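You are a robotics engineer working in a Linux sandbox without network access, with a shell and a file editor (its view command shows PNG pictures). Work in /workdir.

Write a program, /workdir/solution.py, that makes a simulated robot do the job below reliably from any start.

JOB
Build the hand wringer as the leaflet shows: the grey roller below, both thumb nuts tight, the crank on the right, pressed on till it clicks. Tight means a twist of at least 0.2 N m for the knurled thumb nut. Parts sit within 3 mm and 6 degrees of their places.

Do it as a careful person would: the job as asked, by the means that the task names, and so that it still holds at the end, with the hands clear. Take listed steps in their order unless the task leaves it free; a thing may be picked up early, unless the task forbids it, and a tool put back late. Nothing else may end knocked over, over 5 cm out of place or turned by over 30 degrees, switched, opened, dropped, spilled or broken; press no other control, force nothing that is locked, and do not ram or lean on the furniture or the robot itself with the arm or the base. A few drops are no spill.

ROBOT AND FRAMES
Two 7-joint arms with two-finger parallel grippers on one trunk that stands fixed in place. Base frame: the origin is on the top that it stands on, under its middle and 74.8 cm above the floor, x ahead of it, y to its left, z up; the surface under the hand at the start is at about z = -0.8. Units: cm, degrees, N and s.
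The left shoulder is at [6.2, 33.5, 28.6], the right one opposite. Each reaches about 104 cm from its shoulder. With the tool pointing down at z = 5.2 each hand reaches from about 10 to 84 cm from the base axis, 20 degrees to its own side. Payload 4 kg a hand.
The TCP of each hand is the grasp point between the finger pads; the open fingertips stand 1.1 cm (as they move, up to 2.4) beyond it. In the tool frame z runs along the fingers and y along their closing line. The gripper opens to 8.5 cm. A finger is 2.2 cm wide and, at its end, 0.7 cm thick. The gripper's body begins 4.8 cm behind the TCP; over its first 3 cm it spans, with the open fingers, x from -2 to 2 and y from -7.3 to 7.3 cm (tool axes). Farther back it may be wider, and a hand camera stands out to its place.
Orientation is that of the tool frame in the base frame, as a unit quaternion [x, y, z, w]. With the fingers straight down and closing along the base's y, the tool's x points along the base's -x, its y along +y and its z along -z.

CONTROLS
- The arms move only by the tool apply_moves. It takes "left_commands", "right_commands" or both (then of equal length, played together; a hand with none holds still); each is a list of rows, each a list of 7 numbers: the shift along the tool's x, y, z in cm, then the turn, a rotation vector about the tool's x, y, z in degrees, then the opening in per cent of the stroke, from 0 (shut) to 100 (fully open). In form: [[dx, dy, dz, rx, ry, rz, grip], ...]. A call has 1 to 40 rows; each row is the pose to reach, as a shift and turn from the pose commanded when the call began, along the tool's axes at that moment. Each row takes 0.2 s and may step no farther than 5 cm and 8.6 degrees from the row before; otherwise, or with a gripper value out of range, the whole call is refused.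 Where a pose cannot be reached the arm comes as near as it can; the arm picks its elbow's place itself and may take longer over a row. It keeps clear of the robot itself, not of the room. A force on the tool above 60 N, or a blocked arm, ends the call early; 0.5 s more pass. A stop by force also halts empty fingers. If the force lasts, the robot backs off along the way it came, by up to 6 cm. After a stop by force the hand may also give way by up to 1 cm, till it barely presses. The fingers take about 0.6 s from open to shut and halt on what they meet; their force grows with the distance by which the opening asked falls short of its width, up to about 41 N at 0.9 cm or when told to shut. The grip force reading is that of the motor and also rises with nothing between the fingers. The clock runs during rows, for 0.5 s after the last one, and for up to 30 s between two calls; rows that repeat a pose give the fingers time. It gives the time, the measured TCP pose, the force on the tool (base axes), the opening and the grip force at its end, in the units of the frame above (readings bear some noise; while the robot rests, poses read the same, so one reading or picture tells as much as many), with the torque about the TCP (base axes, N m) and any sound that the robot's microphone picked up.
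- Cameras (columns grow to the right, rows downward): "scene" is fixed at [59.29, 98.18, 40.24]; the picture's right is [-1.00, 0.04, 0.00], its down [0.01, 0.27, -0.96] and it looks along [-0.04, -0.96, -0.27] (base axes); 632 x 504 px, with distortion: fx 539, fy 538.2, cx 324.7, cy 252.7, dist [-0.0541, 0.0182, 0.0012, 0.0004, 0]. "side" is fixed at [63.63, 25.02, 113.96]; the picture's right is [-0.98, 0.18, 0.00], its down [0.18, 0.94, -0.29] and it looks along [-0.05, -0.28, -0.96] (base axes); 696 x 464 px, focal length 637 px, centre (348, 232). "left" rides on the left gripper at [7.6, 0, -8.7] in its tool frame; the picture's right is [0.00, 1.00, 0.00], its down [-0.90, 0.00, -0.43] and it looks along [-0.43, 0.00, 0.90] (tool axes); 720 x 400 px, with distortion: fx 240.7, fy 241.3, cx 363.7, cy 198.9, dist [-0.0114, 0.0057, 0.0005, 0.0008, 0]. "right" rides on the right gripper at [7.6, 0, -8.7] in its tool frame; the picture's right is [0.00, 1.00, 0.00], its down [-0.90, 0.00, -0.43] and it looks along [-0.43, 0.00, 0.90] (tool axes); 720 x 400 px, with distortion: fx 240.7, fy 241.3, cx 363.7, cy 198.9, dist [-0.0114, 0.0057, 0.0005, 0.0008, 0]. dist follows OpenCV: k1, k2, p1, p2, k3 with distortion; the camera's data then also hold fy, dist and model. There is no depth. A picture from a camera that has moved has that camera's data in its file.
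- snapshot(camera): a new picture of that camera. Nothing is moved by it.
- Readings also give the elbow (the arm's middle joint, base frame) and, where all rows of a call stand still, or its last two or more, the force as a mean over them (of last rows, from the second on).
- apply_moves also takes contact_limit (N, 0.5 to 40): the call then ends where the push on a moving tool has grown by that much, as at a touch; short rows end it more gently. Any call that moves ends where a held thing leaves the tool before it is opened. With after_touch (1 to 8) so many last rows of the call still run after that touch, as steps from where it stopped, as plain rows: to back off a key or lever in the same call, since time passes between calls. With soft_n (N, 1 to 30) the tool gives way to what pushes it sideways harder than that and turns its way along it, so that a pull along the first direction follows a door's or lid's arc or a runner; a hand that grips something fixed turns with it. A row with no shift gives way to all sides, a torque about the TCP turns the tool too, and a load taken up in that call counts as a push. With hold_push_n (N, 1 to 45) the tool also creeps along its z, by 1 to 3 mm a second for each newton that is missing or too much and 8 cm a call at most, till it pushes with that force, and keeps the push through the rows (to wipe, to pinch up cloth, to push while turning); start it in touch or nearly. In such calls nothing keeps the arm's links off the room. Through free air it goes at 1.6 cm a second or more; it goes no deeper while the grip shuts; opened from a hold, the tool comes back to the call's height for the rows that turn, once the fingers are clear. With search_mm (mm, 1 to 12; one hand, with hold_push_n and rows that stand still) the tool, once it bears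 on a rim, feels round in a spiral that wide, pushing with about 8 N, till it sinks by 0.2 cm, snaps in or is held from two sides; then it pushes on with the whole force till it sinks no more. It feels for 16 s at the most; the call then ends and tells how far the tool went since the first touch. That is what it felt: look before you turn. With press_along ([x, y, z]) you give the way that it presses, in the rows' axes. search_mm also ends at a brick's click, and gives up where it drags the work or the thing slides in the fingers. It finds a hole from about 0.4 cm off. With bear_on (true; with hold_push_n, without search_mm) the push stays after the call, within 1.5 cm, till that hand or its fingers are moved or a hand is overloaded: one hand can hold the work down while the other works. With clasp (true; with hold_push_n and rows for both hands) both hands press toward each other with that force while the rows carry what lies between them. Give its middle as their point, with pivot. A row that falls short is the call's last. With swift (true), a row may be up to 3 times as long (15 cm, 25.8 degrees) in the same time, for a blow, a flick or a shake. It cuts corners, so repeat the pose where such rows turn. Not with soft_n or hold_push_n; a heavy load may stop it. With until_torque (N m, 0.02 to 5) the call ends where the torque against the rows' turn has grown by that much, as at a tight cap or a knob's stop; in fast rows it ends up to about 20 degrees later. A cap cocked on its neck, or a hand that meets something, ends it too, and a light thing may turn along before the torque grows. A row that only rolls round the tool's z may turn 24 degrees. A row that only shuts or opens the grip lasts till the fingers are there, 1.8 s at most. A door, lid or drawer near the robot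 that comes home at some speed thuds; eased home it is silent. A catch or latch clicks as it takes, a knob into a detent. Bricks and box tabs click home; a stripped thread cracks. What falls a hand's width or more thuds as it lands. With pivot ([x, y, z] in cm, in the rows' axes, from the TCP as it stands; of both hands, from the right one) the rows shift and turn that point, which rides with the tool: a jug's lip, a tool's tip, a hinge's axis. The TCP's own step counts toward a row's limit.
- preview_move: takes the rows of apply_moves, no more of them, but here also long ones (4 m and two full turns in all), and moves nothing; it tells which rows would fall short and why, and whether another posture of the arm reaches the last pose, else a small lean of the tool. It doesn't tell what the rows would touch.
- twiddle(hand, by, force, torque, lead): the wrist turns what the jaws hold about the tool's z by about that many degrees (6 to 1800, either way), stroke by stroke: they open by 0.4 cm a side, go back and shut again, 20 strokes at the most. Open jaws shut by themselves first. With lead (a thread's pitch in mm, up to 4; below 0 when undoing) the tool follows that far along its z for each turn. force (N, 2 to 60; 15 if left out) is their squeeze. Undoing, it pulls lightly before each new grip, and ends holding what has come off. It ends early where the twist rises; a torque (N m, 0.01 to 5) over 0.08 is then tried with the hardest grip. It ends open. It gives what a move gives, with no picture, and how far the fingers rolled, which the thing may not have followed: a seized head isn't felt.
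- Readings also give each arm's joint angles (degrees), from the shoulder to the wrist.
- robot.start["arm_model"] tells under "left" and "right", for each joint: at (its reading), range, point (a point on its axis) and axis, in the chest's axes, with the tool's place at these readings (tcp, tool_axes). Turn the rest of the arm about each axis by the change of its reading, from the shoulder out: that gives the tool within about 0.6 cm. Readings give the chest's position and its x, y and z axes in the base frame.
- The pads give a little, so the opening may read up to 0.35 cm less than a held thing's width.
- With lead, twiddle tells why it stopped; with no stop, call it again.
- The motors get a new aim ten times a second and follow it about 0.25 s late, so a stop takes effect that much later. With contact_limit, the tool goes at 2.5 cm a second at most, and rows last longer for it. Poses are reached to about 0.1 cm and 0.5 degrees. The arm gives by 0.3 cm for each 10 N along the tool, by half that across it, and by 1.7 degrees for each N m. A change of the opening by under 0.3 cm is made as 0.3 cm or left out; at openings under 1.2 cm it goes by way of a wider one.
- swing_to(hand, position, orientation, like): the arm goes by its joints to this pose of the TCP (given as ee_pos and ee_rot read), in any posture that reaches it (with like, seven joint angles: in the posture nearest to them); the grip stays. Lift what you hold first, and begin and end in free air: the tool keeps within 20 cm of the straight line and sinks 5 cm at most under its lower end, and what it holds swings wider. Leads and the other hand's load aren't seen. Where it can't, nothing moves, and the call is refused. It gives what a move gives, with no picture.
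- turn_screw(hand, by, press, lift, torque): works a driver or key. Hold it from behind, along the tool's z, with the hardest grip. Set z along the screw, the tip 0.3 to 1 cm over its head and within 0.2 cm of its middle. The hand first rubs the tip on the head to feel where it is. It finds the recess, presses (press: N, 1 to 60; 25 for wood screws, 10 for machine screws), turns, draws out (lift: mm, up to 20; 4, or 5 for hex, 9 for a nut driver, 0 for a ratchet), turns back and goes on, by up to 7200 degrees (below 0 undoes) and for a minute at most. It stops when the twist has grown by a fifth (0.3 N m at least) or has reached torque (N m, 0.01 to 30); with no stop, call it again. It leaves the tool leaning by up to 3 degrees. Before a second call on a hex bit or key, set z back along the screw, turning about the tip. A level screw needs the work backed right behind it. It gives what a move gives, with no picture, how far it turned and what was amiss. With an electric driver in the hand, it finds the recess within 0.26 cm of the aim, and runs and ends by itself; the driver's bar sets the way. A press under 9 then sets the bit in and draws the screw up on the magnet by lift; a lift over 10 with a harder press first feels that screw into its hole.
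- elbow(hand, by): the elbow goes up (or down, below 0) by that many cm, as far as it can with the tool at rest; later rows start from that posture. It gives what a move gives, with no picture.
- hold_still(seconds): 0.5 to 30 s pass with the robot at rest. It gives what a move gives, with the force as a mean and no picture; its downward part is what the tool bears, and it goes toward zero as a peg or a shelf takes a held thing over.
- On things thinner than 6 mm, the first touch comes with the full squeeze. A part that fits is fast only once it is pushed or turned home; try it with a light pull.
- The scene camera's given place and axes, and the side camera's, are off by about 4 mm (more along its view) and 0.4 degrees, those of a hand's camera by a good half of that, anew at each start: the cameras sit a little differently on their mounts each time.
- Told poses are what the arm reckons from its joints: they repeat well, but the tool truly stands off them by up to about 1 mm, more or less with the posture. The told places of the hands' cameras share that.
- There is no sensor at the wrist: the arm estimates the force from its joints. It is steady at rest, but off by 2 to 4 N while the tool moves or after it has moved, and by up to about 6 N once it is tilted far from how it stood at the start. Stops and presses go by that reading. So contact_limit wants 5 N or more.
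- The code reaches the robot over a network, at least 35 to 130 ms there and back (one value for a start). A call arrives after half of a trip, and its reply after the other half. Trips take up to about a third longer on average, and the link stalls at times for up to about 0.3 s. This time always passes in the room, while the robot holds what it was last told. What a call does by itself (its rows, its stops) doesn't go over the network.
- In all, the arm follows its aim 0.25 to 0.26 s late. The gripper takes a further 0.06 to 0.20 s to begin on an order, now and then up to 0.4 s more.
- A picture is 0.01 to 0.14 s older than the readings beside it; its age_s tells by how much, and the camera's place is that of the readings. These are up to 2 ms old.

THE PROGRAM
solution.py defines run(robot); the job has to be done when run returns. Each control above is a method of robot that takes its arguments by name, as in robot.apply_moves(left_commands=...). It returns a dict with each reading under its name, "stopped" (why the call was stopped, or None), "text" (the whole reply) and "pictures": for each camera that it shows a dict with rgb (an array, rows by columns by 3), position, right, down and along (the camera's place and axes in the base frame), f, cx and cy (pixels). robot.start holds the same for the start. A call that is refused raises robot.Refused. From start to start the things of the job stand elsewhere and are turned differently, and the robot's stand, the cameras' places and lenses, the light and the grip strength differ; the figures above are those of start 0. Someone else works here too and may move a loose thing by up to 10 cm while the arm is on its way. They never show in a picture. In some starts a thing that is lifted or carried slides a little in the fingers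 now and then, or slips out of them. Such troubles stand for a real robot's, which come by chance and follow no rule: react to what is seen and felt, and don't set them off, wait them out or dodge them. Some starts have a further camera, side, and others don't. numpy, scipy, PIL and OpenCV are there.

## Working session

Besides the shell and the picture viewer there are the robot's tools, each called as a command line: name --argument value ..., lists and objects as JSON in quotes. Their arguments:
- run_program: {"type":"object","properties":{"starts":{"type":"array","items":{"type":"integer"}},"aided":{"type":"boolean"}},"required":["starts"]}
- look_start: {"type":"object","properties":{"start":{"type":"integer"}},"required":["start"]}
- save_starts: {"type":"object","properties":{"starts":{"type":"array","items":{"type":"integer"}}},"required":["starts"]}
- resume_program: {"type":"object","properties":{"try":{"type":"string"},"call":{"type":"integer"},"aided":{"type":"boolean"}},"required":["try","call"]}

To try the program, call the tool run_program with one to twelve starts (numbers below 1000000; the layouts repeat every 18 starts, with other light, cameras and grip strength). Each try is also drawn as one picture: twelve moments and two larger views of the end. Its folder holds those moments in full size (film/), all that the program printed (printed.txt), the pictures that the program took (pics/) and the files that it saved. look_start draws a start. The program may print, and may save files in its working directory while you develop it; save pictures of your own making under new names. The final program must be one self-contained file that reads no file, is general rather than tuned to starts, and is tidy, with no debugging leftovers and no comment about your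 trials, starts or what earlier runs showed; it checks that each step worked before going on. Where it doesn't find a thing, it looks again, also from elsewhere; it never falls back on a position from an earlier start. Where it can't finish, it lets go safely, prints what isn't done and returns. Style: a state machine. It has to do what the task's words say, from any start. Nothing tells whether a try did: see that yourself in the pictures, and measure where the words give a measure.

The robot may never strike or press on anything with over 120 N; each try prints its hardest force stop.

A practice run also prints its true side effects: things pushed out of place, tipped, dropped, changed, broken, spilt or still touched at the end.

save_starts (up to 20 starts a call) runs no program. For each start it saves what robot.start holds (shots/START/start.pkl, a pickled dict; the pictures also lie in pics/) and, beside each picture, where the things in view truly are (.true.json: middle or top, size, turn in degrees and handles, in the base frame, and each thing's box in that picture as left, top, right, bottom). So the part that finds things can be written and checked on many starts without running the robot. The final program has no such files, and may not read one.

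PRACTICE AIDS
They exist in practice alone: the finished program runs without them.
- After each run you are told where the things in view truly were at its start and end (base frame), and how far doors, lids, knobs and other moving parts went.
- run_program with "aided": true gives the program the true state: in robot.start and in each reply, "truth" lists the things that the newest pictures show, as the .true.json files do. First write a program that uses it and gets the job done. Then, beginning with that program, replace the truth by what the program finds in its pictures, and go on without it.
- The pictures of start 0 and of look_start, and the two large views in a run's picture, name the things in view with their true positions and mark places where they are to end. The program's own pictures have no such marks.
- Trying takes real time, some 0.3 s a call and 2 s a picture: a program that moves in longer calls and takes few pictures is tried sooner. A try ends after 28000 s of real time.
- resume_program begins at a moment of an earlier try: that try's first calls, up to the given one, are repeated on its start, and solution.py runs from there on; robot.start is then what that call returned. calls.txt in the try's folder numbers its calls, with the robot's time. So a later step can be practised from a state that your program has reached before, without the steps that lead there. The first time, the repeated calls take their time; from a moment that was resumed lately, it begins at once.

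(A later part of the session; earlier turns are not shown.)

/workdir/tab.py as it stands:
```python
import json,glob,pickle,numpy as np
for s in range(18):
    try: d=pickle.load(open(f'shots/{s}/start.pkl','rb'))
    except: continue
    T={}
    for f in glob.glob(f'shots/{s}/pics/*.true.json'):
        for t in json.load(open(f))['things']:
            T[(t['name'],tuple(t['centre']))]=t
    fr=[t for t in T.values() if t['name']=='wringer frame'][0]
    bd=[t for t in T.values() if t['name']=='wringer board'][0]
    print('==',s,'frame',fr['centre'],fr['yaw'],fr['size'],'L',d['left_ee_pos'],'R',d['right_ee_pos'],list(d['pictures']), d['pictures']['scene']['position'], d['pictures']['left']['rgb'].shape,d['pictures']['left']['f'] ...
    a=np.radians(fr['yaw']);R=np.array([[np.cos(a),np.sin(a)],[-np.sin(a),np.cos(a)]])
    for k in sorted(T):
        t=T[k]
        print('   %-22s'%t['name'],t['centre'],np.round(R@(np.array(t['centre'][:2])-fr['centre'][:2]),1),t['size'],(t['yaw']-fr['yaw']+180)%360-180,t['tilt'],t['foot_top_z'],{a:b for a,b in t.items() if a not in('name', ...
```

View /workdir/v/a.png

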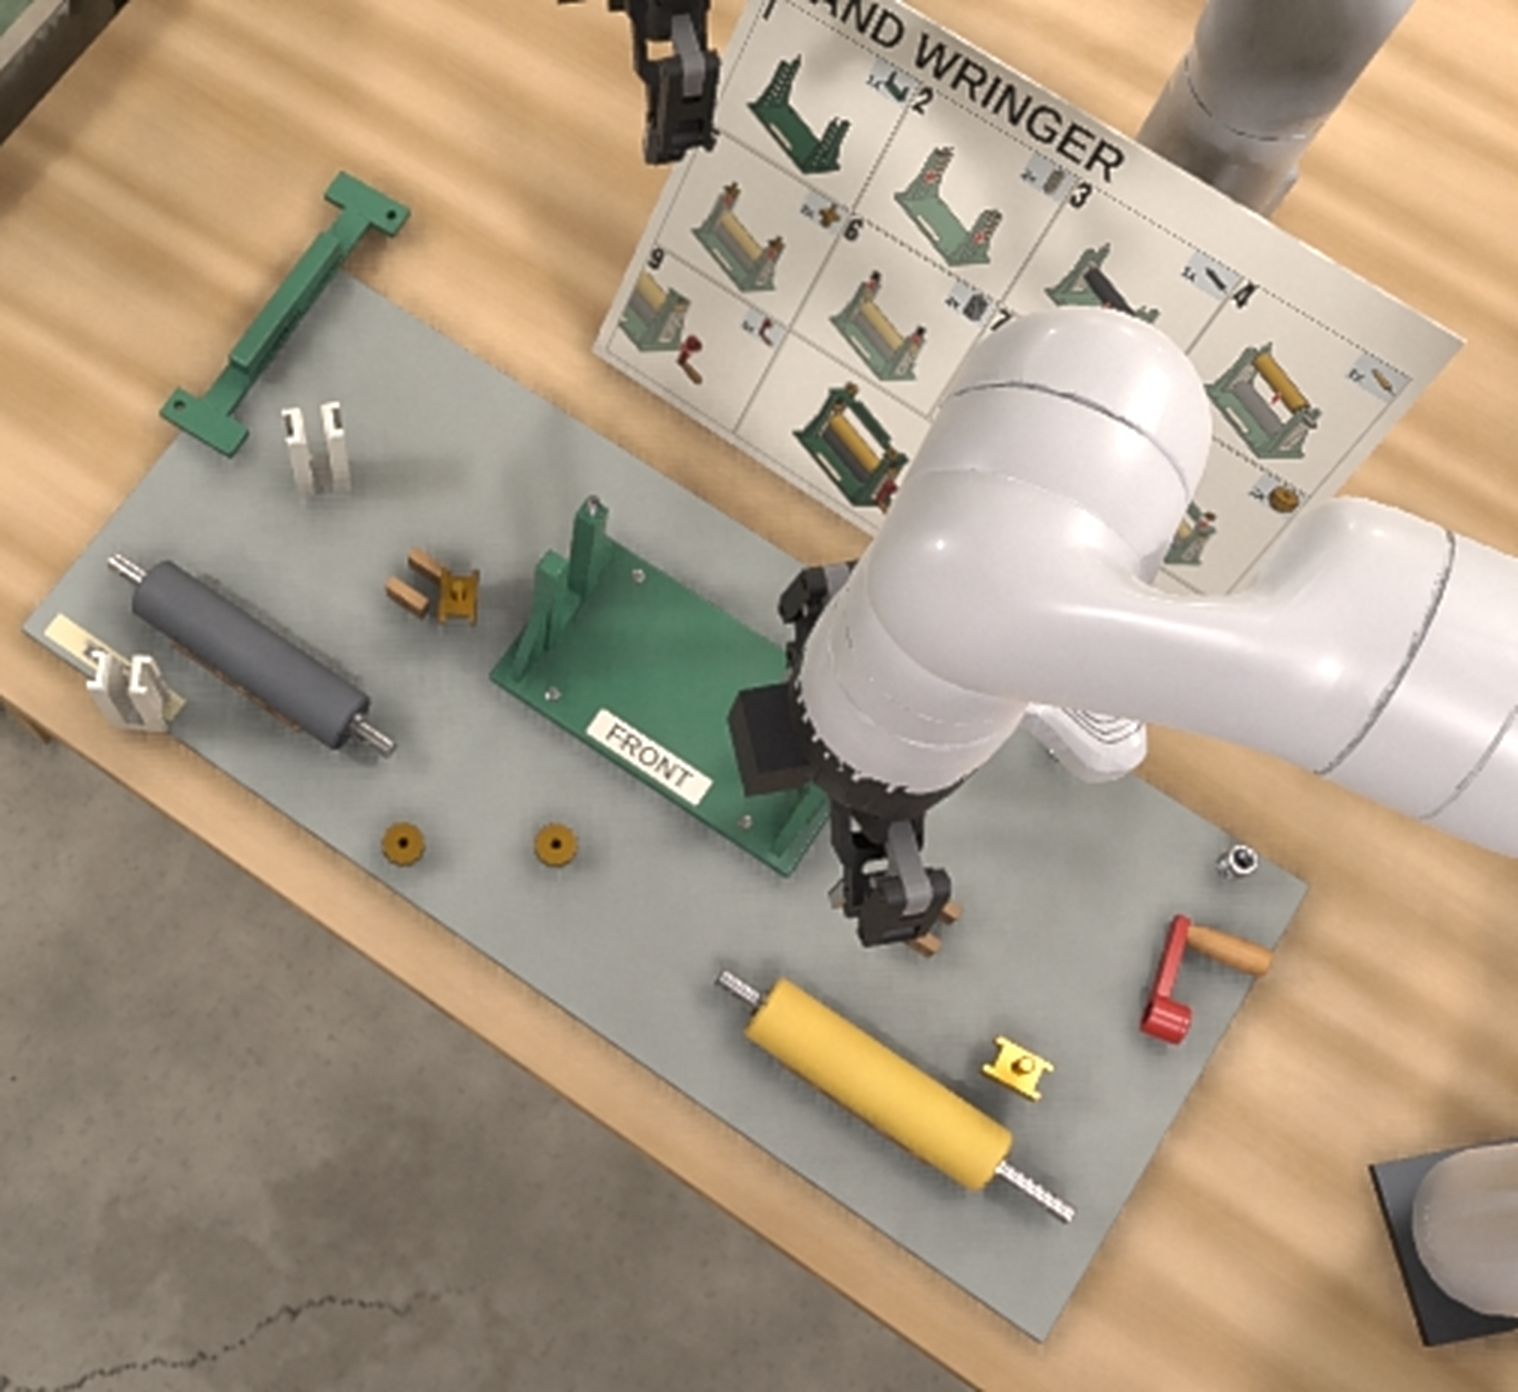

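View /workdir/v/b.png

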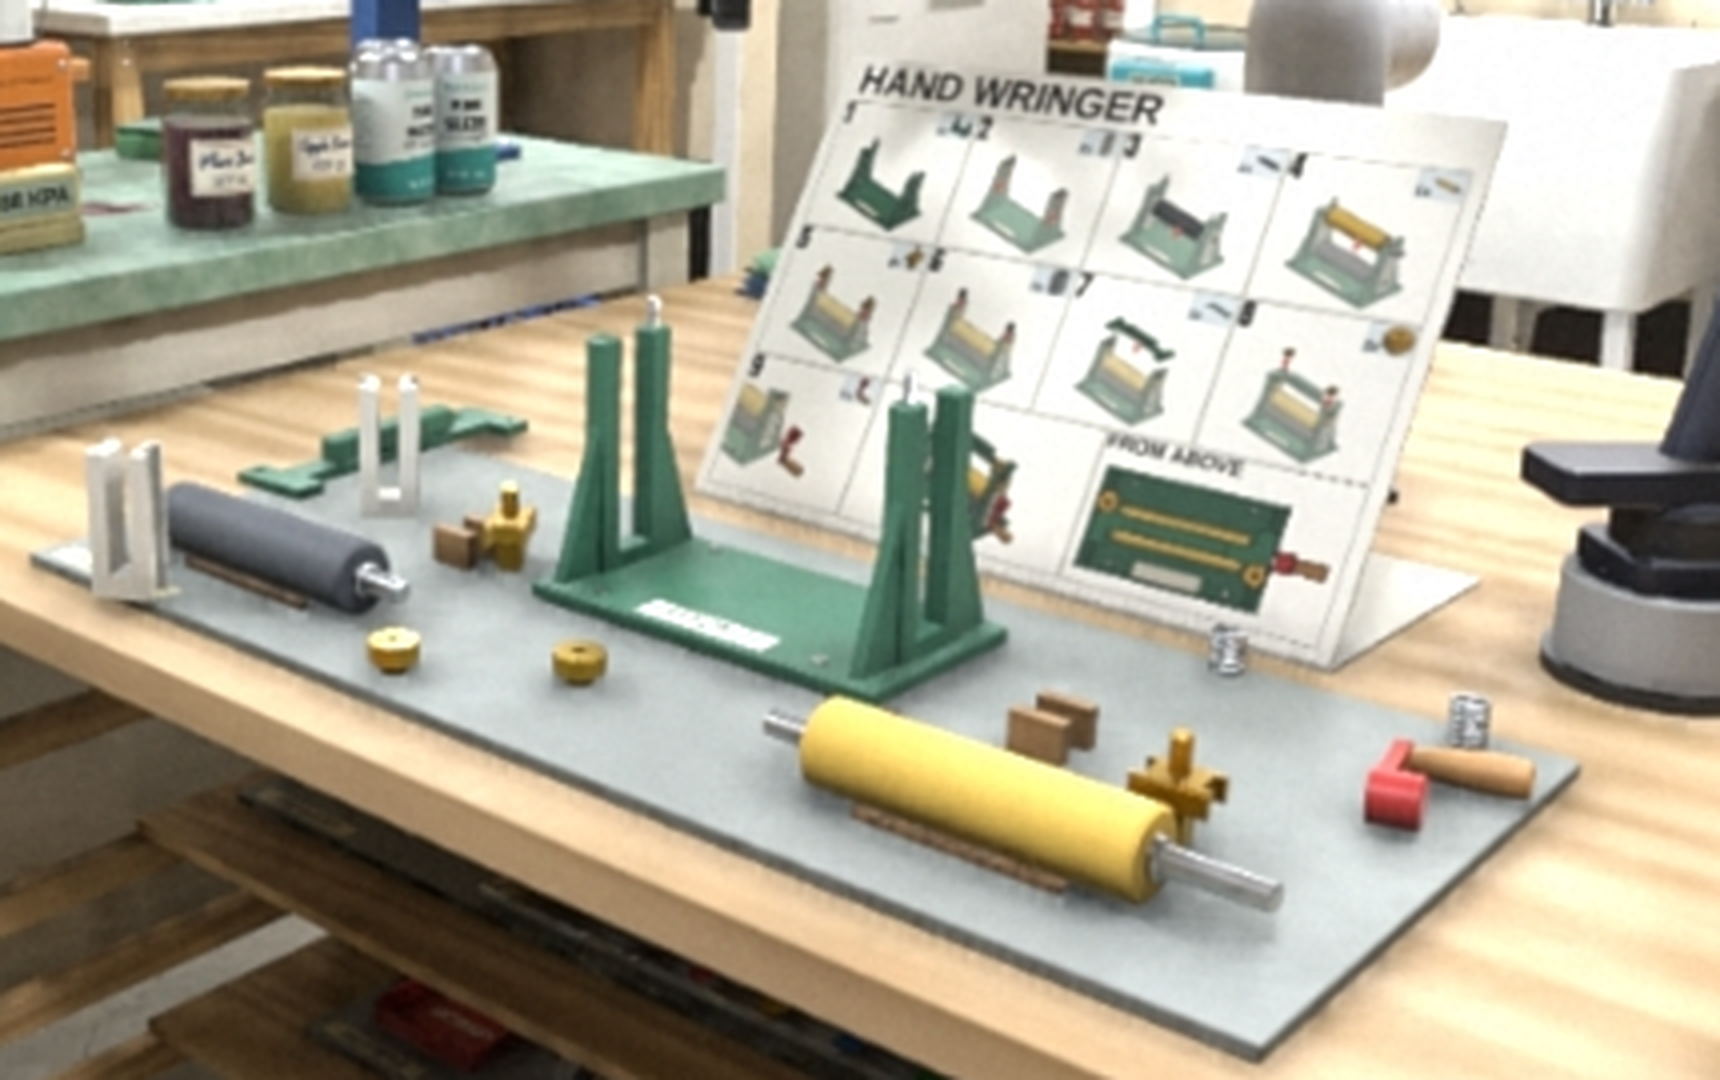

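```bash
cd /workdir; sed -i "/^    bd=/d" tab.py; sed -i "s/t\['size'\],(t/(t/; s/for k in sorted(T):/for k in sorted(T):\n        if 'board' in k[0]: continue/" tab.py; python3 tab.py | sed -n '91,400p'
```

```text
== 7 frame [54.2, 13.6, 8.4] 179.0 [22.0, 12.0, 15.6] L [41.12, 35.51, 36.57] R [37.39, -3.59, 34.93] ['scene', 'right', 'left', 'side'] [133.79  73.48  34.92] (400, 720, 3) 240.7
   bearing liner          [62.1, 32.4, 4.7] [ -7.6 -18.9] -107.0 0 [0.6, 8.8] 
   bearing liner          [71.8, 21.2, 4.7] [-17.5  -7.9] -104.0 0 [0.6, 8.8] 
   grey roller            [78.0, 26.6, 2.6] [-23.6 -13.4] -90.0 90 [0.6, 4.6] 
   hand wringer leaflet   [46.3, -11.1, 13.0] [ 7.5 24.8] -1.0 0 [-0.3, 26.2] 
   knurled thumb nut      [54.2, 26.7, 1.5] [  0.2 -13.1] -49.0 0 [0.6, 2.3] 
   knurled thumb nut      [69.3, 33.0, 1.5] [-14.8 -19.7] -101.0 0 [0.6, 2.3] 
   pressure block         [19.7, 5.1, 3.1] [34.3  9.1] -41.0 0 [0.6, 5.6] 
   pressure block         [90.0, 20.9, 3.1] [-35.7  -7.9] -32.0 0 [0.6, 5.6] 
   top bar                [83.3, 1.8, 1.8] [-29.3  11.3] 90.0 0 [0.6, 3.0] 
   wringer crank          [27.5, 13.0, 1.7] [26.7  1.1] 121.0 88 [0.1, 3.3] 
   wringer frame          [54.2, 13.6, 8.4] [0. 0.] 0.0 0 [0.6, 16.3] 
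   wringer spring         [23.7, 22.1, 1.7] [30.6 -8. ] 22.0 0 [0.6, 2.8] 
   wringer spring         [38.2, 3.1, 1.7] [15.8 10.8] -160.0 0 [0.6, 2.8] 
   yellow roller          [32.0, 27.5, 2.6] [ 22.4 -13.5] -90.0 90 [0.6, 4.6] 
== 8 frame [52.2, 10.1, 8.6] 78.0 [22.0, 12.0, 15.6] L [43.51, 14.87, 36.08] R [47.58, -26.17, 30.73] ['scene', 'right', 'left', 'side'] [129.98  70.66  33.5 ] (400, 720, 3) 240.7
   bearing liner          [51.9, -22.2, 4.8] [-31.7  -6.4] 114.0 0 [0.7, 8.9] 
   bearing liner          [54.9, -10.8, 4.8] [-19.9  -7. ] 40.0 0 [0.7, 8.9] 
   canning lid            [18.8, -53.8, 20.9] [-69.4  19.4] 80.0 0 [20.5, 21.3] 
   grey roller            [60.3, -15.8, 2.7] [-23.6 -13.3] -90.0 90 [0.7, 4.8] 
   hand wringer leaflet   [25.6, 18.0, 13.1] [ 2.2 27.7] -10.0 0 [-0.2, 26.4] 
   knurled thumb nut      [67.8, -1.6, 1.6] [ -8.2 -17.7] -117.0 0 [0.7, 2.4] 
   knurled thumb nut      [71.7, 12.9, 1.6] [  6.8 -18.5] 146.0 0 [0.7, 2.4] 
   pressure block         [57.0, 38.8, 3.2] [29.1  1.3] -59.0 0 [0.7, 5.7] 
   pressure block         [67.0, -20.3, 2.3] [-26.7 -20.8] 2.0 0 [-0.2, 4.8] 
   top bar                [36.8, -20.5, 1.9] [-33.1   8.7] 127.0 0 [0.7, 3.1] 
   wringer crank          [61.3, 33.9, 1.8] [25.2 -4. ] 159.0 88 [0.3, 3.4] 
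   wringer frame          [52.2, 10.1, 8.6] [0. 0.] 0.0 0 [0.7, 16.4] 
   wringer spring         [49.0, 40.5, 1.8] [29.1  9.5] 167.0 0 [0.7, 2.9] 
   wringer spring         [55.8, 32.0, 1.8] [22.2  1. ] -176.0 0 [0.7, 2.9] 
   yellow roller          [70.2, 29.2, 2.7] [ 22.4 -13.6] -90.0 90 [0.7, 4.8] 
== 9 frame [48.7, 14.5, 7.9] 172.0 [22.0, 12.0, 15.6] L [47.84, 47.85, 33.97] R [45.32, -7.8, 27.92] ['scene', 'right', 'left', 'side'] [-6.08 88.46 38.06] (400, 720, 3) 240.7
   bearing liner          [71.1, 15.2, 4.2] [-22.1  -3.8] -160.0 0 [0.1, 8.3] 
   bearing liner          [94.0, 20.2, 0.4] [-44.1 -11.9] 101.0 90 [-0.8, 1.5] 
   grey roller            [73.9, 24.3, 2.1] [-23.6 -13.2] -90.0 90 [0.1, 4.1] 
   hand wringer leaflet   [39.8, -12.8, 12.5] [ 5.  28.3] 7.0 0 [-0.8, 25.7] 
   knurled thumb nut      [47.8, 32.9, 1.0] [  3.5 -18.1] 80.0 0 [0.1, 1.8] 
   knurled thumb nut      [58.5, 30.3, 1.0] [ -7.5 -17. ] 57.0 0 [0.1, 1.8] 
   pressure block         [21.1, 6.5, 2.6] [26.2 11.8] 83.0 0 [0.1, 5.1] 
   pressure block         [64.6, 20.0, 2.6] [-15.   -7.7] -101.0 0 [0.1, 5.1] 
   top bar                [88.3, 6.4, 1.1] [-40.3   2.5] -21.0 4 [-0.8, 3.0] 
   wringer crank          [22.6, 13.6, 1.2] [25.7  4.5] -117.0 88 [-0.4, 2.8] 
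   wringer frame          [48.7, 14.5, 7.9] [0. 0.] 0.0 0 [0.1, 15.7] 
   wringer spring         [17.7, 18.6, 1.2] [31.3  0.3] -102.0 0 [0.1, 2.3] 
   wringer spring         [31.9, 6.4, 1.2] [15.5 10.4] -15.0 0 [0.1, 2.3] 
   yellow roller          [28.4, 31.1, 2.1] [ 22.4 -13.6] -90.0 90 [0.1, 4.1] 
== 10 frame [44.0, 1.1, 8.6] 142.0 [22.0, 12.0, 15.6] L [36.72, 8.27, 33.93] R [42.05, -18.55, 31.16] ['scene', 'right', 'left', 'side'] [14.93 84.28 34.25] (400, 720, 3) 240.7
   bearing liner          [76.7, -15.9, 4.9] [-36.2  -6.7] 175.0 0 [0.8, 9.0] 
   bearing liner          [79.9, -22.2, 1.6] [-42.6  -3.7] 105.0 90 [-0.1, 3.3] 
   grey roller            [70.8, -2.9, 2.8] [-23.6 -13.3] -90.0 90 [0.8, 4.8] 
   hand wringer leaflet   [36.3, -26.2, 13.2] [-10.7  26.3] -4.0 0 [-0.1, 26.4] 
   knurled thumb nut      [49.3, 18.0, 1.7] [  6.2 -16.6] -67.0 0 [0.8, 2.5] 
   knurled thumb nut      [58.0, 7.5, 1.7] [ -7.1 -13.7] -38.0 0 [0.8, 2.5] 
   pressure block         [18.4, 8.1, 3.3] [24.5 10.2] 143.0 0 [0.8, 5.8] 
   pressure block         [57.3, -6.4, 3.3] [-15.1  -2.3] 175.0 0 [0.8, 5.8] 
   top bar                [61.5, -18.3, 2.0] [-25.7   4.5] -3.0 0 [0.8, 3.2] 
   wringer crank          [19.9, 18.1, 1.9] [29.5  1.4] -10.0 88 [0.3, 3.5] 
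   wringer frame          [44.0, 1.1, 8.6] [0. 0.] 0.0 0 [0.8, 16.4] 
   wringer spring         [24.1, 4.0, 1.9] [17.5 10. ] 18.0 0 [0.8, 3.0] 
   wringer spring         [28.8, 20.7, 1.9] [24.  -6.1] -37.0 0 [0.8, 3.0] 
   yellow roller          [34.6, 25.6, 2.8] [ 22.5 -13.5] -90.0 90 [0.8, 4.8] 
== 11 frame [54.4, 12.2, 8.0] 88.0 [22.0, 12.0, 15.6] L [43.62, 14.5, 31.36] R [49.93, -33.54, 31.37] ['scene', 'right', 'left', 'side'] [123.23  72.89  40.71] (400, 720, 3) 240.7
   bearing liner          [56.8, -12.9, 4.2] [-25.   -3.3] 0.0 0 [0.1, 8.3] 
   bearing liner          [60.7, -31.0, 0.4] [-43.   -7.8] -92.0 90 [-0.8, 1.5] 
   canning lid            [32.5, -56.4, 20.3] [-69.3  19.5] 80.0 0 [19.9, 20.7] 
   grey roller            [66.8, -11.8, 2.1] [-23.6 -13.2] -90.0 90 [0.1, 4.2] 
   hand wringer leaflet   [26.0, 7.8, 12.5] [-5.4 28.2] 7.0 0 [-0.8, 25.8] 
   knurled thumb nut      [73.1, 4.8, 1.0] [ -6.7 -18.9] -11.0 0 [0.1, 1.8] 
   knurled thumb nut      [73.2, 16.8, 1.0] [  5.3 -18.6] -47.0 0 [0.1, 1.8] 
   new plum jam jar       [32.5, -56.4, 14.9] [-69.3  19.5] 80.0 0 [9.2, 20.5] 
   pressure block         [61.5, 32.3, 2.7] [20.3 -6.4] -67.0 5 [0.1, 5.3] 
   pressure block         [70.1, 10.1, 2.6] [ -1.6 -15.8] 64.0 0 [0.1, 5.1] 
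   top bar                [46.6, -13.5, 1.3] [-26.    6.9] 6.0 0 [0.1, 2.5] 
   wringer crank          [50.8, 39.1, 1.2] [26.8  4.5] -161.0 88 [-0.4, 2.8] 
   wringer frame          [54.4, 12.2, 8.0] [0. 0.] 0.0 0 [0.1, 15.8] 
   wringer spring         [46.3, 43.3, 1.2] [30.8  9.2] -119.0 0 [0.1, 2.3] 
   wringer spring         [61.1, 27.8, 1.2] [15.8 -6.2] 97.0 0 [0.1, 2.3] 
   yellow roller          [68.8, 34.1, 2.1] [ 22.4 -13.6] -90.0 90 [0.1, 4.2] 
== 12 frame [49.1, 19.0, 8.6] 179.0 [22.0, 12.0, 15.6] L [42.2, 49.11, 30.2] R [37.55, 2.06, 31.05] ['scene', 'right', 'left', 'side'] [114.27  85.36  55.48] (400, 720, 3) 240.7
   bearing liner          [75.4, 24.8, 4.9] [-26.2  -6.3] -176.0 0 [0.8, 9.0] 
   bearing liner          [90.9, 21.9, 1.0] [-41.7  -3.6] -177.0 90 [-0.1, 2.2] 
   grey roller            [72.8, 32.2, 2.8] [-23.5 -13.6] -90.0 90 [0.7, 4.8] 
   hand wringer leaflet   [54.6, -8.5, 13.1] [-6.  27.4] 11.0 0 [-0.1, 26.4] 
   knurled thumb nut      [43.9, 32.0, 1.6] [  5.4 -12.9] 29.0 0 [0.8, 2.5] 
   knurled thumb nut      [52.0, 34.2, 1.6] [ -2.6 -15.2] 101.0 0 [0.8, 2.5] 
   pressure block         [18.4, 10.8, 3.3] [30.6  8.7] 77.0 0 [0.8, 5.8] 
   pressure block         [64.3, 41.3, 1.6] [-14.8 -22.6] 165.0 58 [-1.2, 4.3] 
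   top bar                [78.9, 14.4, 2.0] [-29.9   4.1] -172.0 0 [0.8, 3.2] 
   wringer crank          [18.3, 23.7, 1.9] [30.9 -4.2] -64.0 88 [0.3, 3.5] 
   wringer frame          [49.1, 19.0, 8.6] [0. 0.] 0.0 0 [0.8, 16.4] 
   wringer spring         [32.4, 17.4, 1.9] [16.7  1.9] 38.0 0 [0.8, 3.0] 
   wringer spring         [33.3, 22.2, 1.9] [15.9 -2.9] -90.0 0 [0.8, 3.0] 
   yellow roller          [26.7, 32.6, 2.8] [ 22.6 -13.2] -90.0 90 [0.7, 4.8] 
== 13 frame [43.6, -7.0, 7.8] 148.0 [22.0, 12.0, 15.6] L [43.76, 14.12, 31.63] R [39.79, -23.06, 34.37] ['scene', 'right', 'left', 'side'] [146.22  12.97  36.24] (400, 720, 3) 240.7
   bearing liner          [67.0, -19.3, 4.1] [-26.4  -2. ] -60.0 0 [0.0, 8.2] 
   bearing liner          [84.5, -22.2, 0.2] [-42.7  -8.8] 1.0 90 [-0.9, 1.4] 
   grey roller            [70.6, -8.1, 2.0] [-23.5 -13.4] -90.0 90 [-0.1, 4.0] 
   hand wringer leaflet   [19.6, -22.8, 12.3] [12.  26.1] 0.0 0 [-0.9, 25.6] 
   knurled thumb nut      [49.1, 12.9, 0.8] [  5.9 -19.8] 40.0 0 [0.0, 1.7] 
   knurled thumb nut      [59.2, 4.8, 0.8] [ -7.  -18.3] 83.0 0 [0.0, 1.7] 
   pressure block         [15.6, -0.3, 2.5] [27.3  9.2] 63.0 0 [0.0, 5.0] 
   pressure block         [65.3, -11.9, 1.7] [-21.   -7.3] 158.0 58 [-1.1, 4.5] 
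   top bar                [64.3, -32.5, 1.2] [-31.1  10.7] 179.0 0 [0.0, 2.4] 
   wringer crank          [25.8, 10.0, 1.1] [24.1 -5. ] -78.0 88 [-0.5, 2.7] 
   wringer frame          [43.6, -7.0, 7.8] [0. 0.] 0.0 0 [0.0, 15.6] 
   wringer spring         [13.5, 5.2, 1.1] [32.   5.6] -90.0 0 [0.0, 2.2] 
   wringer spring         [33.9, 8.9, 1.1] [16.7 -8.3] -173.0 0 [0.0, 2.2] 
   yellow roller          [31.7, 16.5, 2.0] [ 22.5 -13.6] -90.0 90 [-0.1, 4.0] 
== 14 frame [53.4, 15.1, 8.6] 85.0 [22.0, 12.0, 15.6] L [36.33, 9.81, 35.82] R [42.19, -18.25, 31.47] ['scene', 'right', 'left', 'side'] [128.14  69.54  57.89] (400, 720, 3) 240.7
   bearing liner          [53.9, -17.1, 4.9] [-32.   -3.3] 0.0 0 [0.8, 9.0] 
   bearing liner          [56.6, -28.9, 1.6] [-43.6  -7. ] 109.0 90 [-0.1, 3.3] 
   canning lid            [28.0, -52.3, 21.0] [-69.4  19.4] 80.0 0 [20.6, 21.4] 
   grey roller            [64.6, -9.5, 2.8] [-23.5 -13.3] -90.0 90 [0.8, 4.8] 
   hand wringer leaflet   [26.7, 12.6, 13.2] [-4.8 26.4] 0.0 0 [-0.1, 26.4] 
   knurled thumb nut      [67.8, 14.0, 1.6] [  0.2 -14.4] -180.0 0 [0.8, 2.5] 
   knurled thumb nut      [74.5, 10.7, 0.9] [ -2.5 -21.4] 7.0 43 [-0.8, 2.7] 
   new plum jam jar       [28.0, -52.3, 15.5] [-69.4  19.4] 80.0 0 [9.9, 21.2] 
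   pressure block         [49.8, 48.9, 3.3] [33.4  6.5] 172.0 0 [0.8, 5.8] 
   pressure block         [66.0, 4.9, 3.3] [ -9.1 -13.4] 160.0 0 [0.8, 5.8] 
   top bar                [45.4, -18.7, 2.0] [-34.4   5. ] -178.0 0 [0.8, 3.2] 
   wringer crank          [58.4, 48.3, 1.9] [33.5 -2.1] -82.0 88 [0.3, 3.5] 
   wringer frame          [53.4, 15.1, 8.6] [0. 0.] 0.0 0 [0.8, 16.4] 
   wringer spring         [41.9, 46.7, 0.8] [30.5 14.2] 178.0 90 [-0.4, 2.0] 
   wringer spring         [45.6, 42.1, 1.9] [26.2 10.1] 174.0 0 [0.8, 3.0] 
   yellow roller          [68.9, 36.3, 2.8] [ 22.5 -13.6] -90.0 90 [0.8, 4.8] 
== 15 frame [44.8, 7.7, 8.2] 147.0 [22.0, 12.0, 15.6] L [48.99, 23.78, 26.26] R [43.83, -13.9, 34.6] ['scene', 'right', 'left', 'side'] [136.46  12.51  34.28] (400, 720, 3) 240.7
   bearing liner          [57.8, 1.1, 4.5] [-14.5  -1.5] -108.0 0 [0.4, 8.6] 
   bearing liner          [73.3, 12.2, 4.5] [-21.5 -19.3] 125.0 0 [0.4, 8.6] 
   grey roller            [71.8, 6.3, 2.4] [-23.4 -13.5] -90.0 90 [0.3, 4.4] 
   hand wringer leaflet   [31.7, -16.6, 12.7] [-2.2 27.5] 8.0 0 [-0.5, 26.0] 
   knurled thumb nut      [50.2, 26.7, 1.2] [  5.8 -18.9] -143.0 0 [0.4, 2.1] 
   knurled thumb nut      [56.6, 15.3, 1.2] [ -5.8 -12.8] -74.0 0 [0.4, 2.1] 
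   pressure block         [28.6, 26.8, 2.9] [24.  -7.2] 20.0 0 [0.4, 5.4] 
   pressure block         [58.2, 23.9, 2.0] [ -2.4 -20.9] -4.0 0 [-0.5, 4.5] 
   top bar                [63.9, -6.8, 1.6] [-23.9   1.8] -77.0 0 [0.4, 2.8] 
   wringer crank          [15.8, 20.2, 1.5] [31.1  5.3] 165.0 88 [-0.1, 3.1] 
   wringer frame          [44.8, 7.7, 8.2] [0. 0.] 0.0 0 [0.4, 16.0] 
   wringer spring         [27.1, 17.2, 1.5] [20.   1.7] 148.0 0 [0.4, 2.6] 
   wringer spring         [27.2, 21.9, 1.5] [22.5 -2.3] -91.0 0 [0.4, 2.6] 
   yellow roller          [33.1, 31.1, 2.4] [ 22.6 -13.3] -90.0 90 [0.3, 4.4] 
== 16 frame [43.1, -1.5, 8.3] 144.0 [22.0, 12.0, 15.6] L [36.54, 9.12, 35.34] R [41.0, -20.73, 35.81] ['scene', 'right', 'left', 'side'] [132.08   1.16  54.39] (400, 720, 3) 240.7
   bearing liner          [66.7, -14.1, 4.6] [-26.5  -3.7] 134.0 0 [0.5, 8.7] 
   bearing liner          [72.6, -23.5, 4.6] [-36.8   0.5] -105.0 0 [0.5, 8.7] 
   grey roller            [70.0, -4.5, 2.5] [-23.5 -13.4] -90.0 90 [0.4, 4.5] 
   hand wringer leaflet   [22.0, -20.8, 12.8] [ 5.7 28. ] 8.0 0 [-0.4, 26.1] 
   knurled thumb nut      [55.6, 6.0, 1.3] [ -5.7 -13.4] 79.0 0 [0.5, 2.2] 
   knurled thumb nut      [64.0, 6.2, 1.3] [-12.4 -18.5] 174.0 0 [0.5, 2.2] 
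   pressure block         [25.9, 5.1, 3.0] [17.8  4.8] -133.0 0 [0.5, 5.5] 
   pressure block         [59.4, -13.4, 3.0] [-20.2   0. ] 24.0 0 [0.5, 5.5] 
   top bar                [48.0, -18.3, 1.7] [-13.8  10.7] -177.0 0 [0.5, 2.9] 
   wringer crank          [20.3, 13.9, 1.6] [27.5  0.9] 111.0 88 [0.0, 3.2] 
   wringer frame          [43.1, -1.5, 8.3] [0. 0.] 0.0 0 [0.5, 16.1] 
   wringer spring         [13.7, 5.7, 1.6] [28.  11.5] 16.0 0 [0.5, 2.7] 
   wringer spring         [27.0, 21.3, 1.6] [26.4 -9. ] 66.0 0 [0.5, 2.7] 
   yellow roller          [32.9, 22.7, 2.5] [ 22.5 -13.6] -90.0 90 [0.4, 4.5] 
== 17 frame [55.3, 11.1, 8.4] 83.0 [22.0, 12.0, 15.6] L [48.21, 25.14, 30.55] R [44.01, -13.47, 32.63] ['scene', 'right', 'left', 'side'] [138.5  116.76  48.49] (400, 720, 3) 240.7
   bearing liner          [61.7, -4.5, 4.7] [-14.7  -8.3] -121.0 0 [0.6, 8.8] 
   bearing liner          [73.6, 9.5, 4.7] [  0.6 -18.4] -154.0 0 [0.6, 8.8] 
   grey roller            [65.9, -13.8, 2.6] [-23.4 -13.6] -90.0 90 [0.5, 4.6] 
   hand wringer leaflet   [29.3, 24.6, 12.9] [10.2 27.5] -7.0 0 [-0.3, 26.2] 
   knurled thumb nut      [67.0, 4.5, 1.4] [ -5.1 -12.4] -38.0 0 [0.6, 2.3] 
   knurled thumb nut      [76.1, 20.4, 1.4] [ 11.8 -19.5] -88.0 0 [0.6, 2.3] 
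   pressure block         [53.4, -16.0, 3.1] [-27.1  -1.4] -59.0 0 [0.6, 5.6] 
   pressure block         [59.6, 32.1, 3.1] [21.4 -1.7] -59.0 7 [0.4, 5.8] 
   top bar                [36.2, -13.3, 1.5] [-26.5  16. ] 93.0 4 [-0.3, 3.4] 
   wringer crank          [55.2, 47.2, 1.7] [35.8  4.5] 136.0 88 [0.1, 3.3] 
   wringer frame          [55.3, 11.1, 8.4] [0. 0.] 0.0 0 [0.6, 16.2] 
   wringer spring         [48.0, 29.1, 1.7] [17.   9.4] -151.0 0 [0.6, 2.8] 
   wringer spring         [55.5, 27.0, 1.7] [15.8  1.7] -116.0 0 [0.6, 2.8] 
   yellow roller          [71.3, 31.9, 2.6] [ 22.6 -13.3] -90.0 90 [0.5, 4.6] 
```

```bash
cd /workdir; python3 -c "
from PIL import Image,ImageDraw
import os
S=[s for s in range(18) if s!=3]
for n,part in enumerate([S[:9],S[9:]]):
    M=Image.new('RGB',(696*3,464*3))
    for i,s in enumerate(part):
        im=Image.open(f'shots/{s}/pics/000_side.png'); print(s,im.size,Image.open(f'shots/{s}/pics/000_scene.png').size); ImageDraw.Draw(im).text((5,5),str(s),fill='red',font_size=30);M.paste(im,(i%3*696,i//3*464))
    M.save(f'v/m{n}.png')
"
```

```text
0 (696, 464) (632, 504)
1 (696, 464) (632, 504)
2 (696, 464) (632, 504)
4 (696, 464) (632, 504)
5 (696, 464) (632, 504)
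6 (696, 464) (632, 504)
7 (696, 464) (632, 504)
8 (696, 464) (632, 504)
9 (696, 464) (632, 504)
10 (696, 464) (632, 504)
11 (696, 464) (632, 504)
12 (696, 464) (632, 504)
13 (696, 464) (632, 504)
14 (696, 464) (632, 504)
15 (696, 464) (632, 504)
16 (696, 464) (632, 504)
17 (696, 464) (632, 504)
```

View /workdir/v/m0.png

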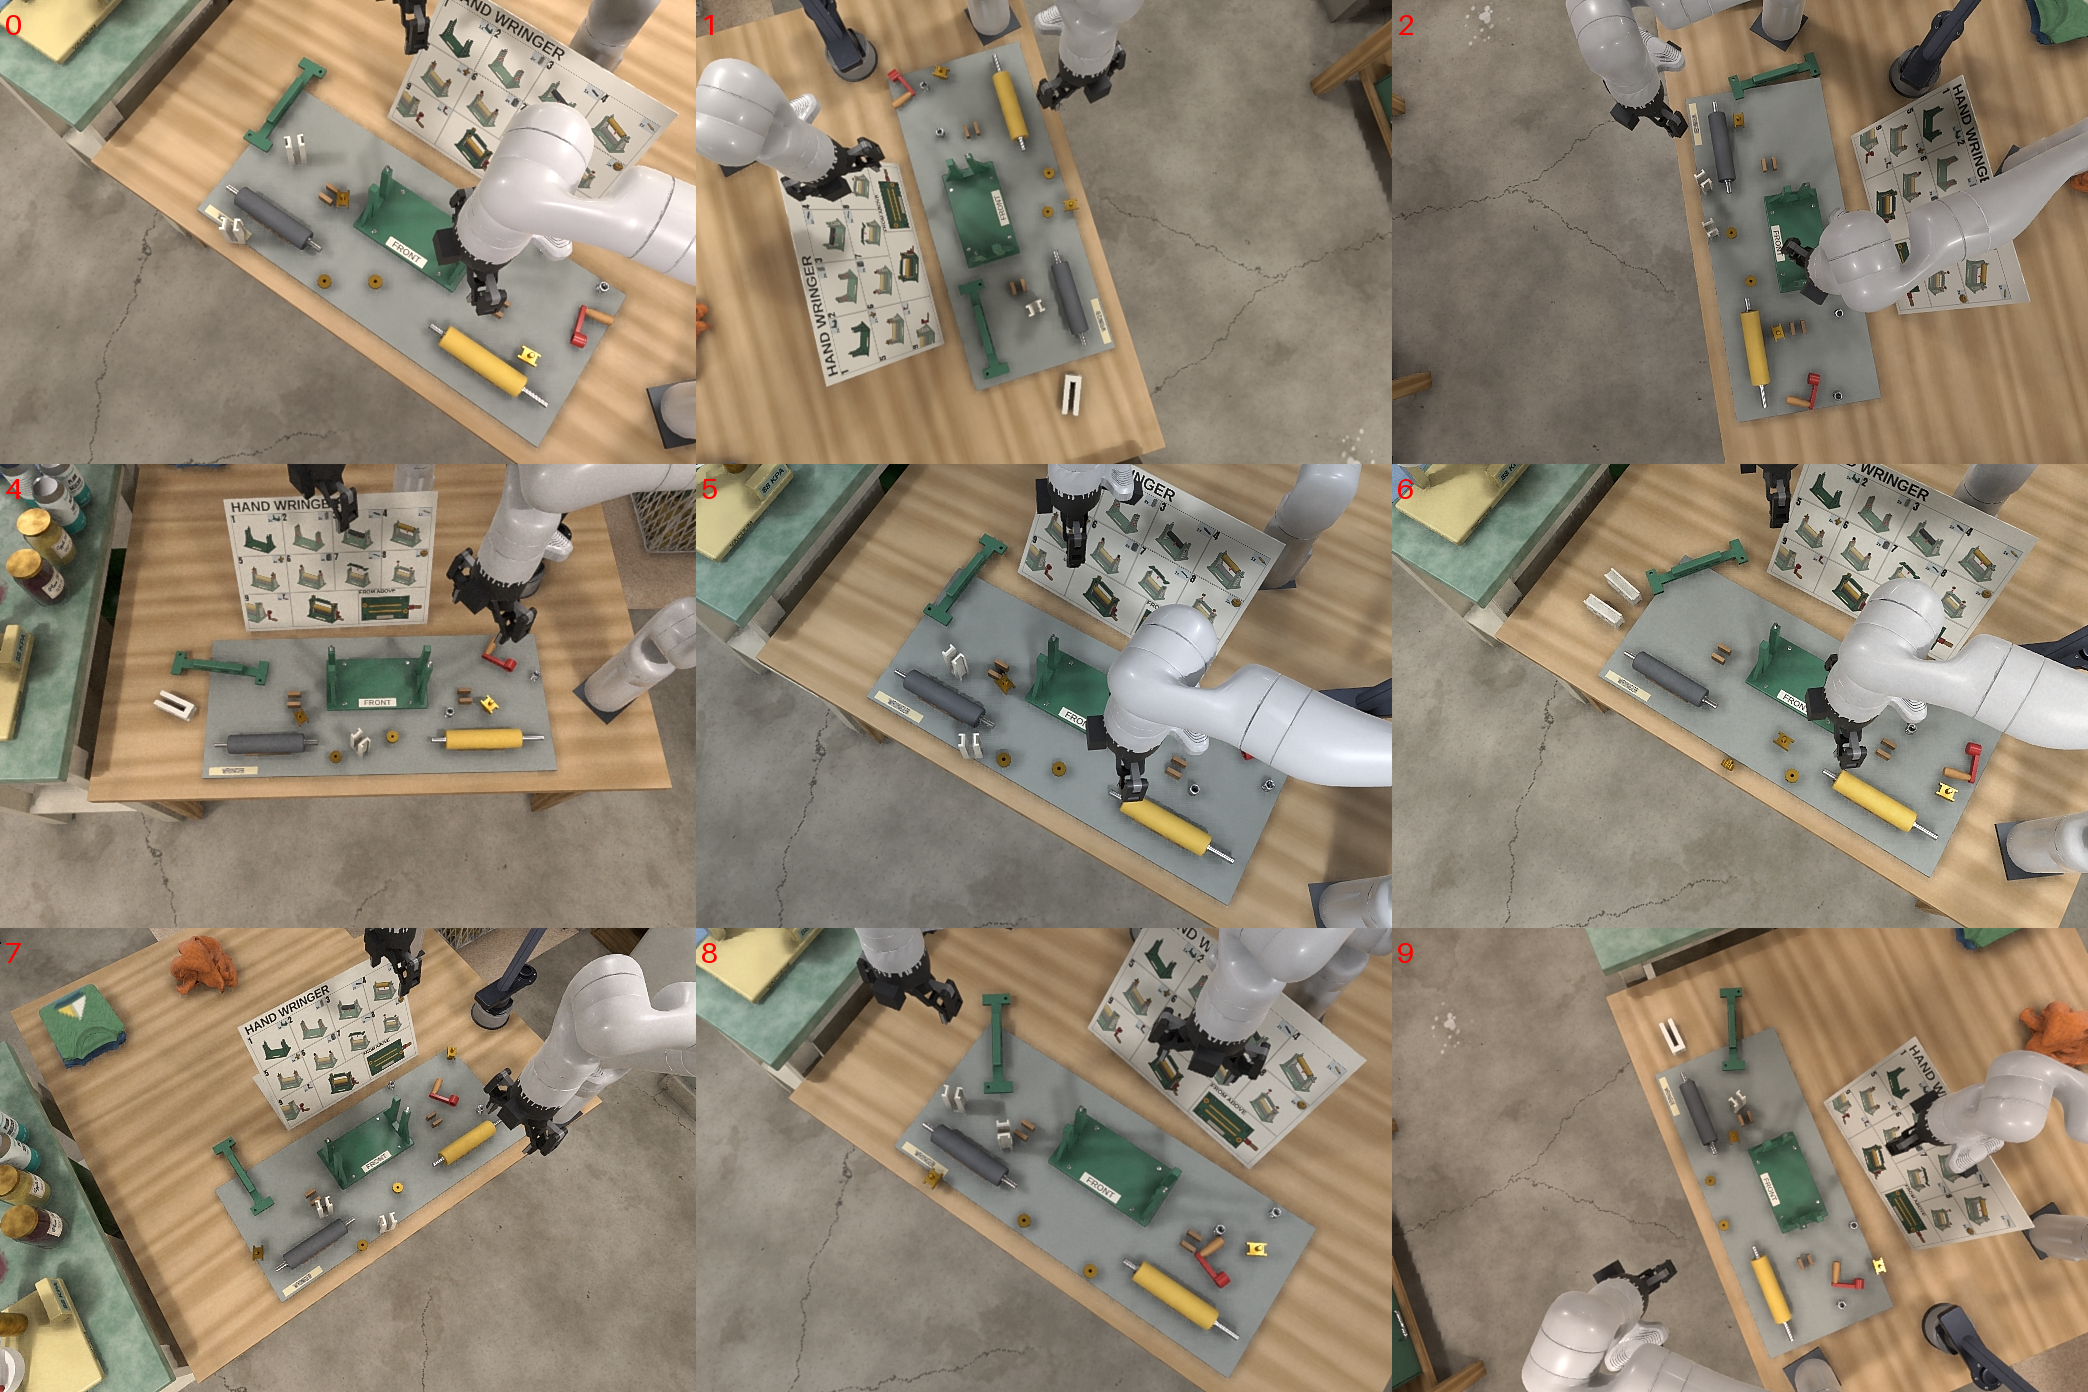

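View /workdir/v/m1.png

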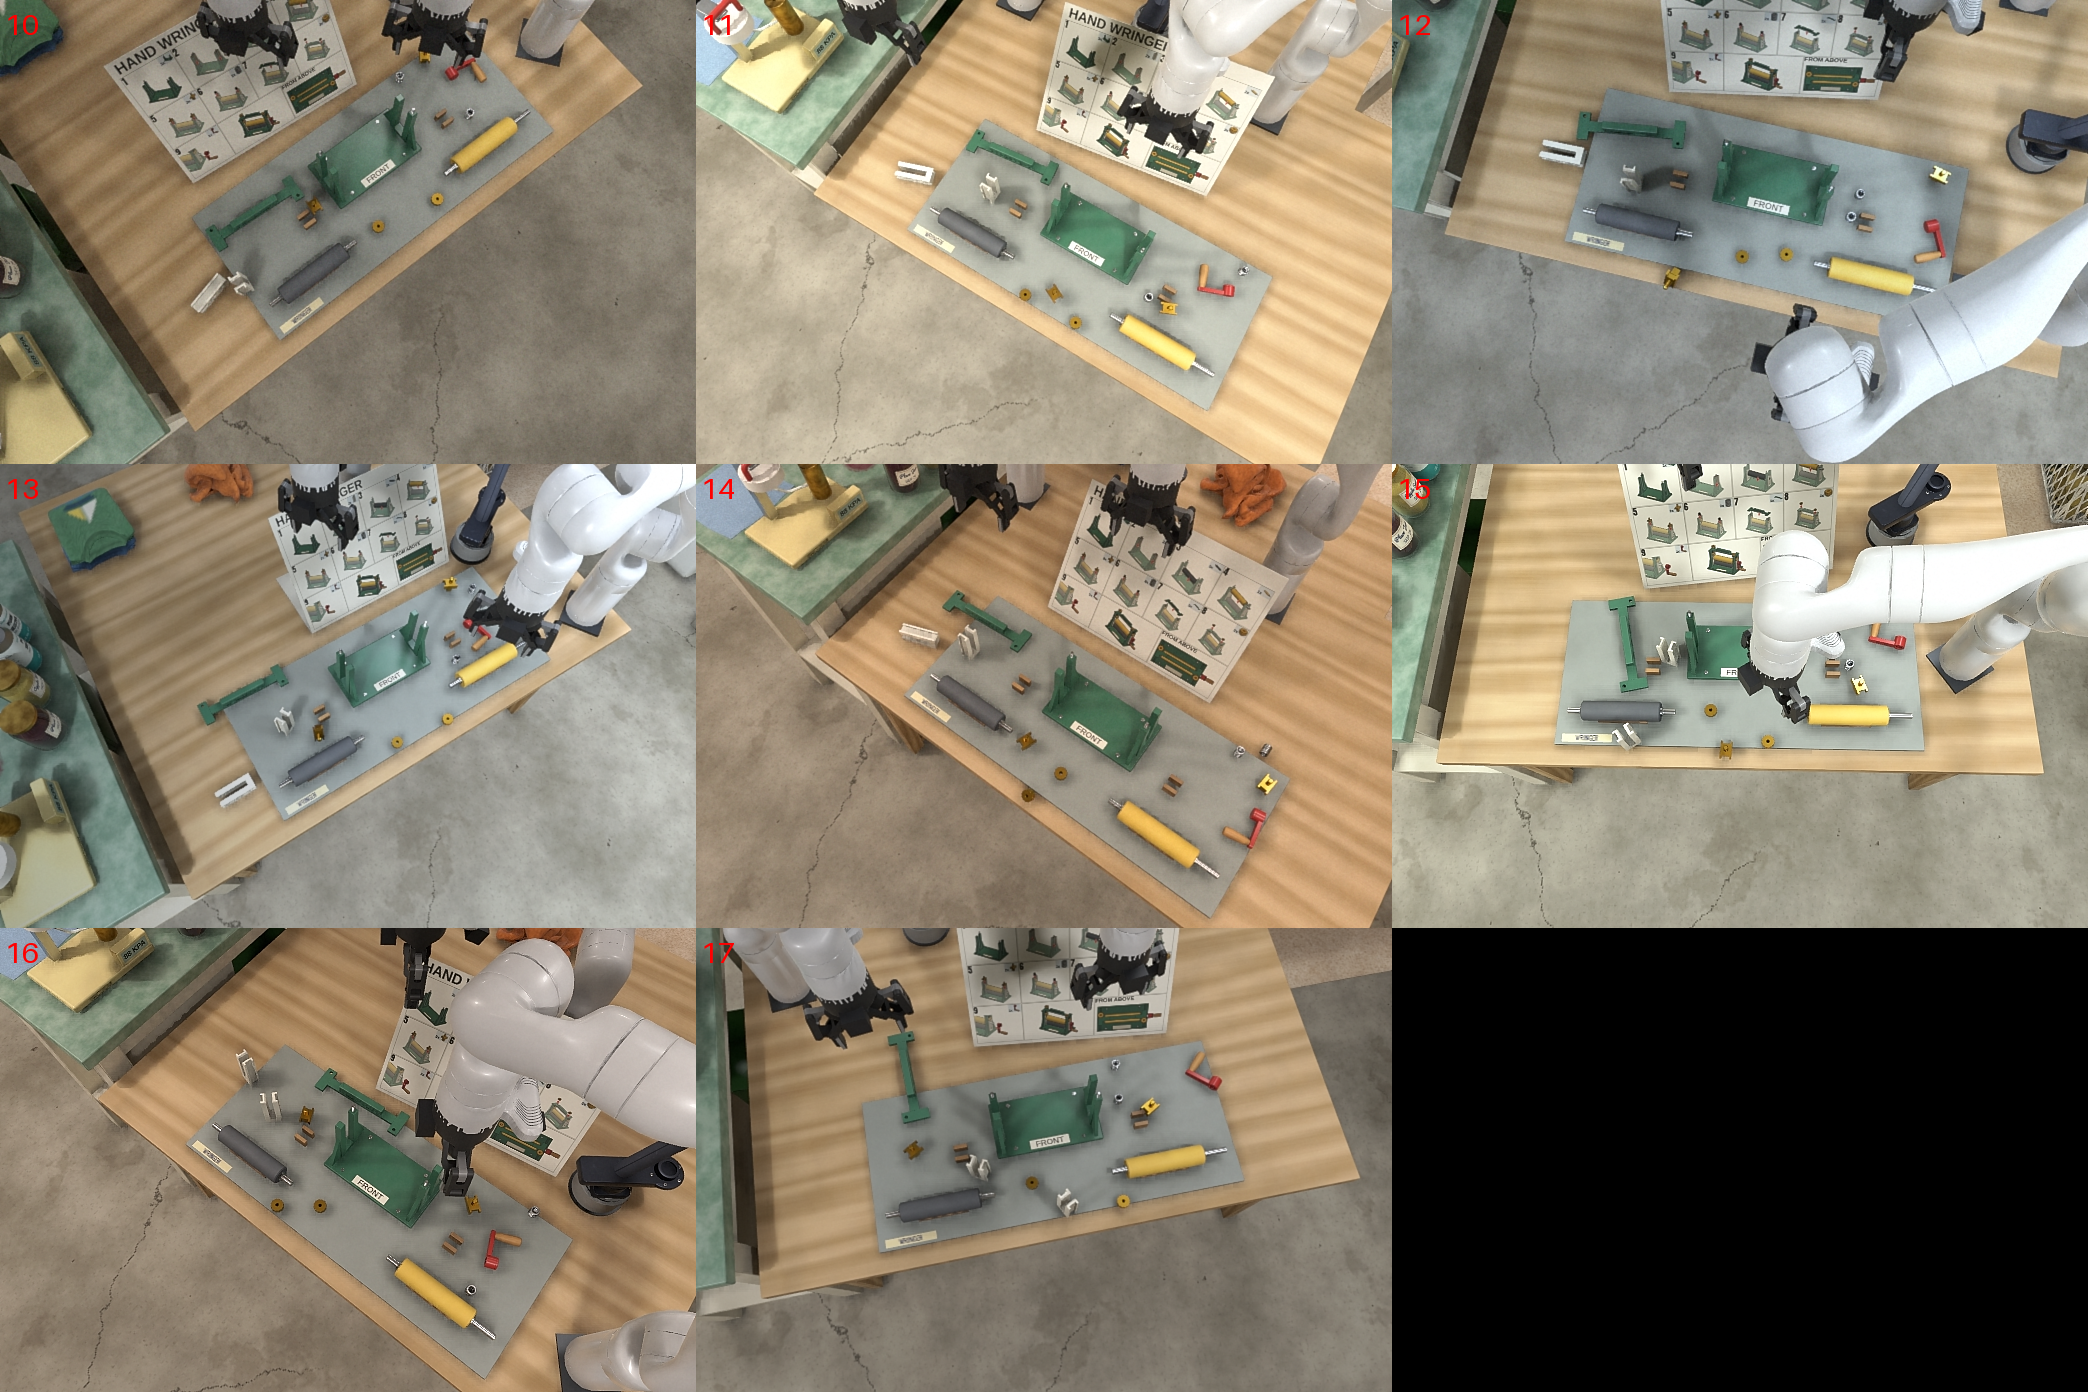

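save_starts --starts '[18,19,21,24,39,1001,5003,90012]'

```text
shots/18: start.pkl, pics/000_scene.true.json, pics/000_right.true.json, pics/000_left.true.json, pics/000_side.true.json
shots/19: start.pkl, pics/000_scene.true.json, pics/000_right.true.json, pics/000_left.true.json, pics/000_side.true.json
start 21: the simulator could not run this start; take another
shots/24: start.pkl, pics/000_scene.true.json, pics/000_right.true.json, pics/000_left.true.json, pics/000_side.true.json
shots/39: start.pkl, pics/000_scene.true.json, pics/000_right.true.json, pics/000_left.true.json, pics/000_side.true.json
shots/1001: start.pkl, pics/000_scene.true.json, pics/000_right.true.json, pics/000_left.true.json, pics/000_side.true.json
shots/5003: start.pkl, pics/000_scene.true.json, pics/000_right.true.json, pics/000_left.true.json, pics/000_side.true.json
shots/90012: start.pkl, pics/000_scene.true.json, pics/000_right.true.json, pics/000_left.true.json, pics/000_side.true.json
```

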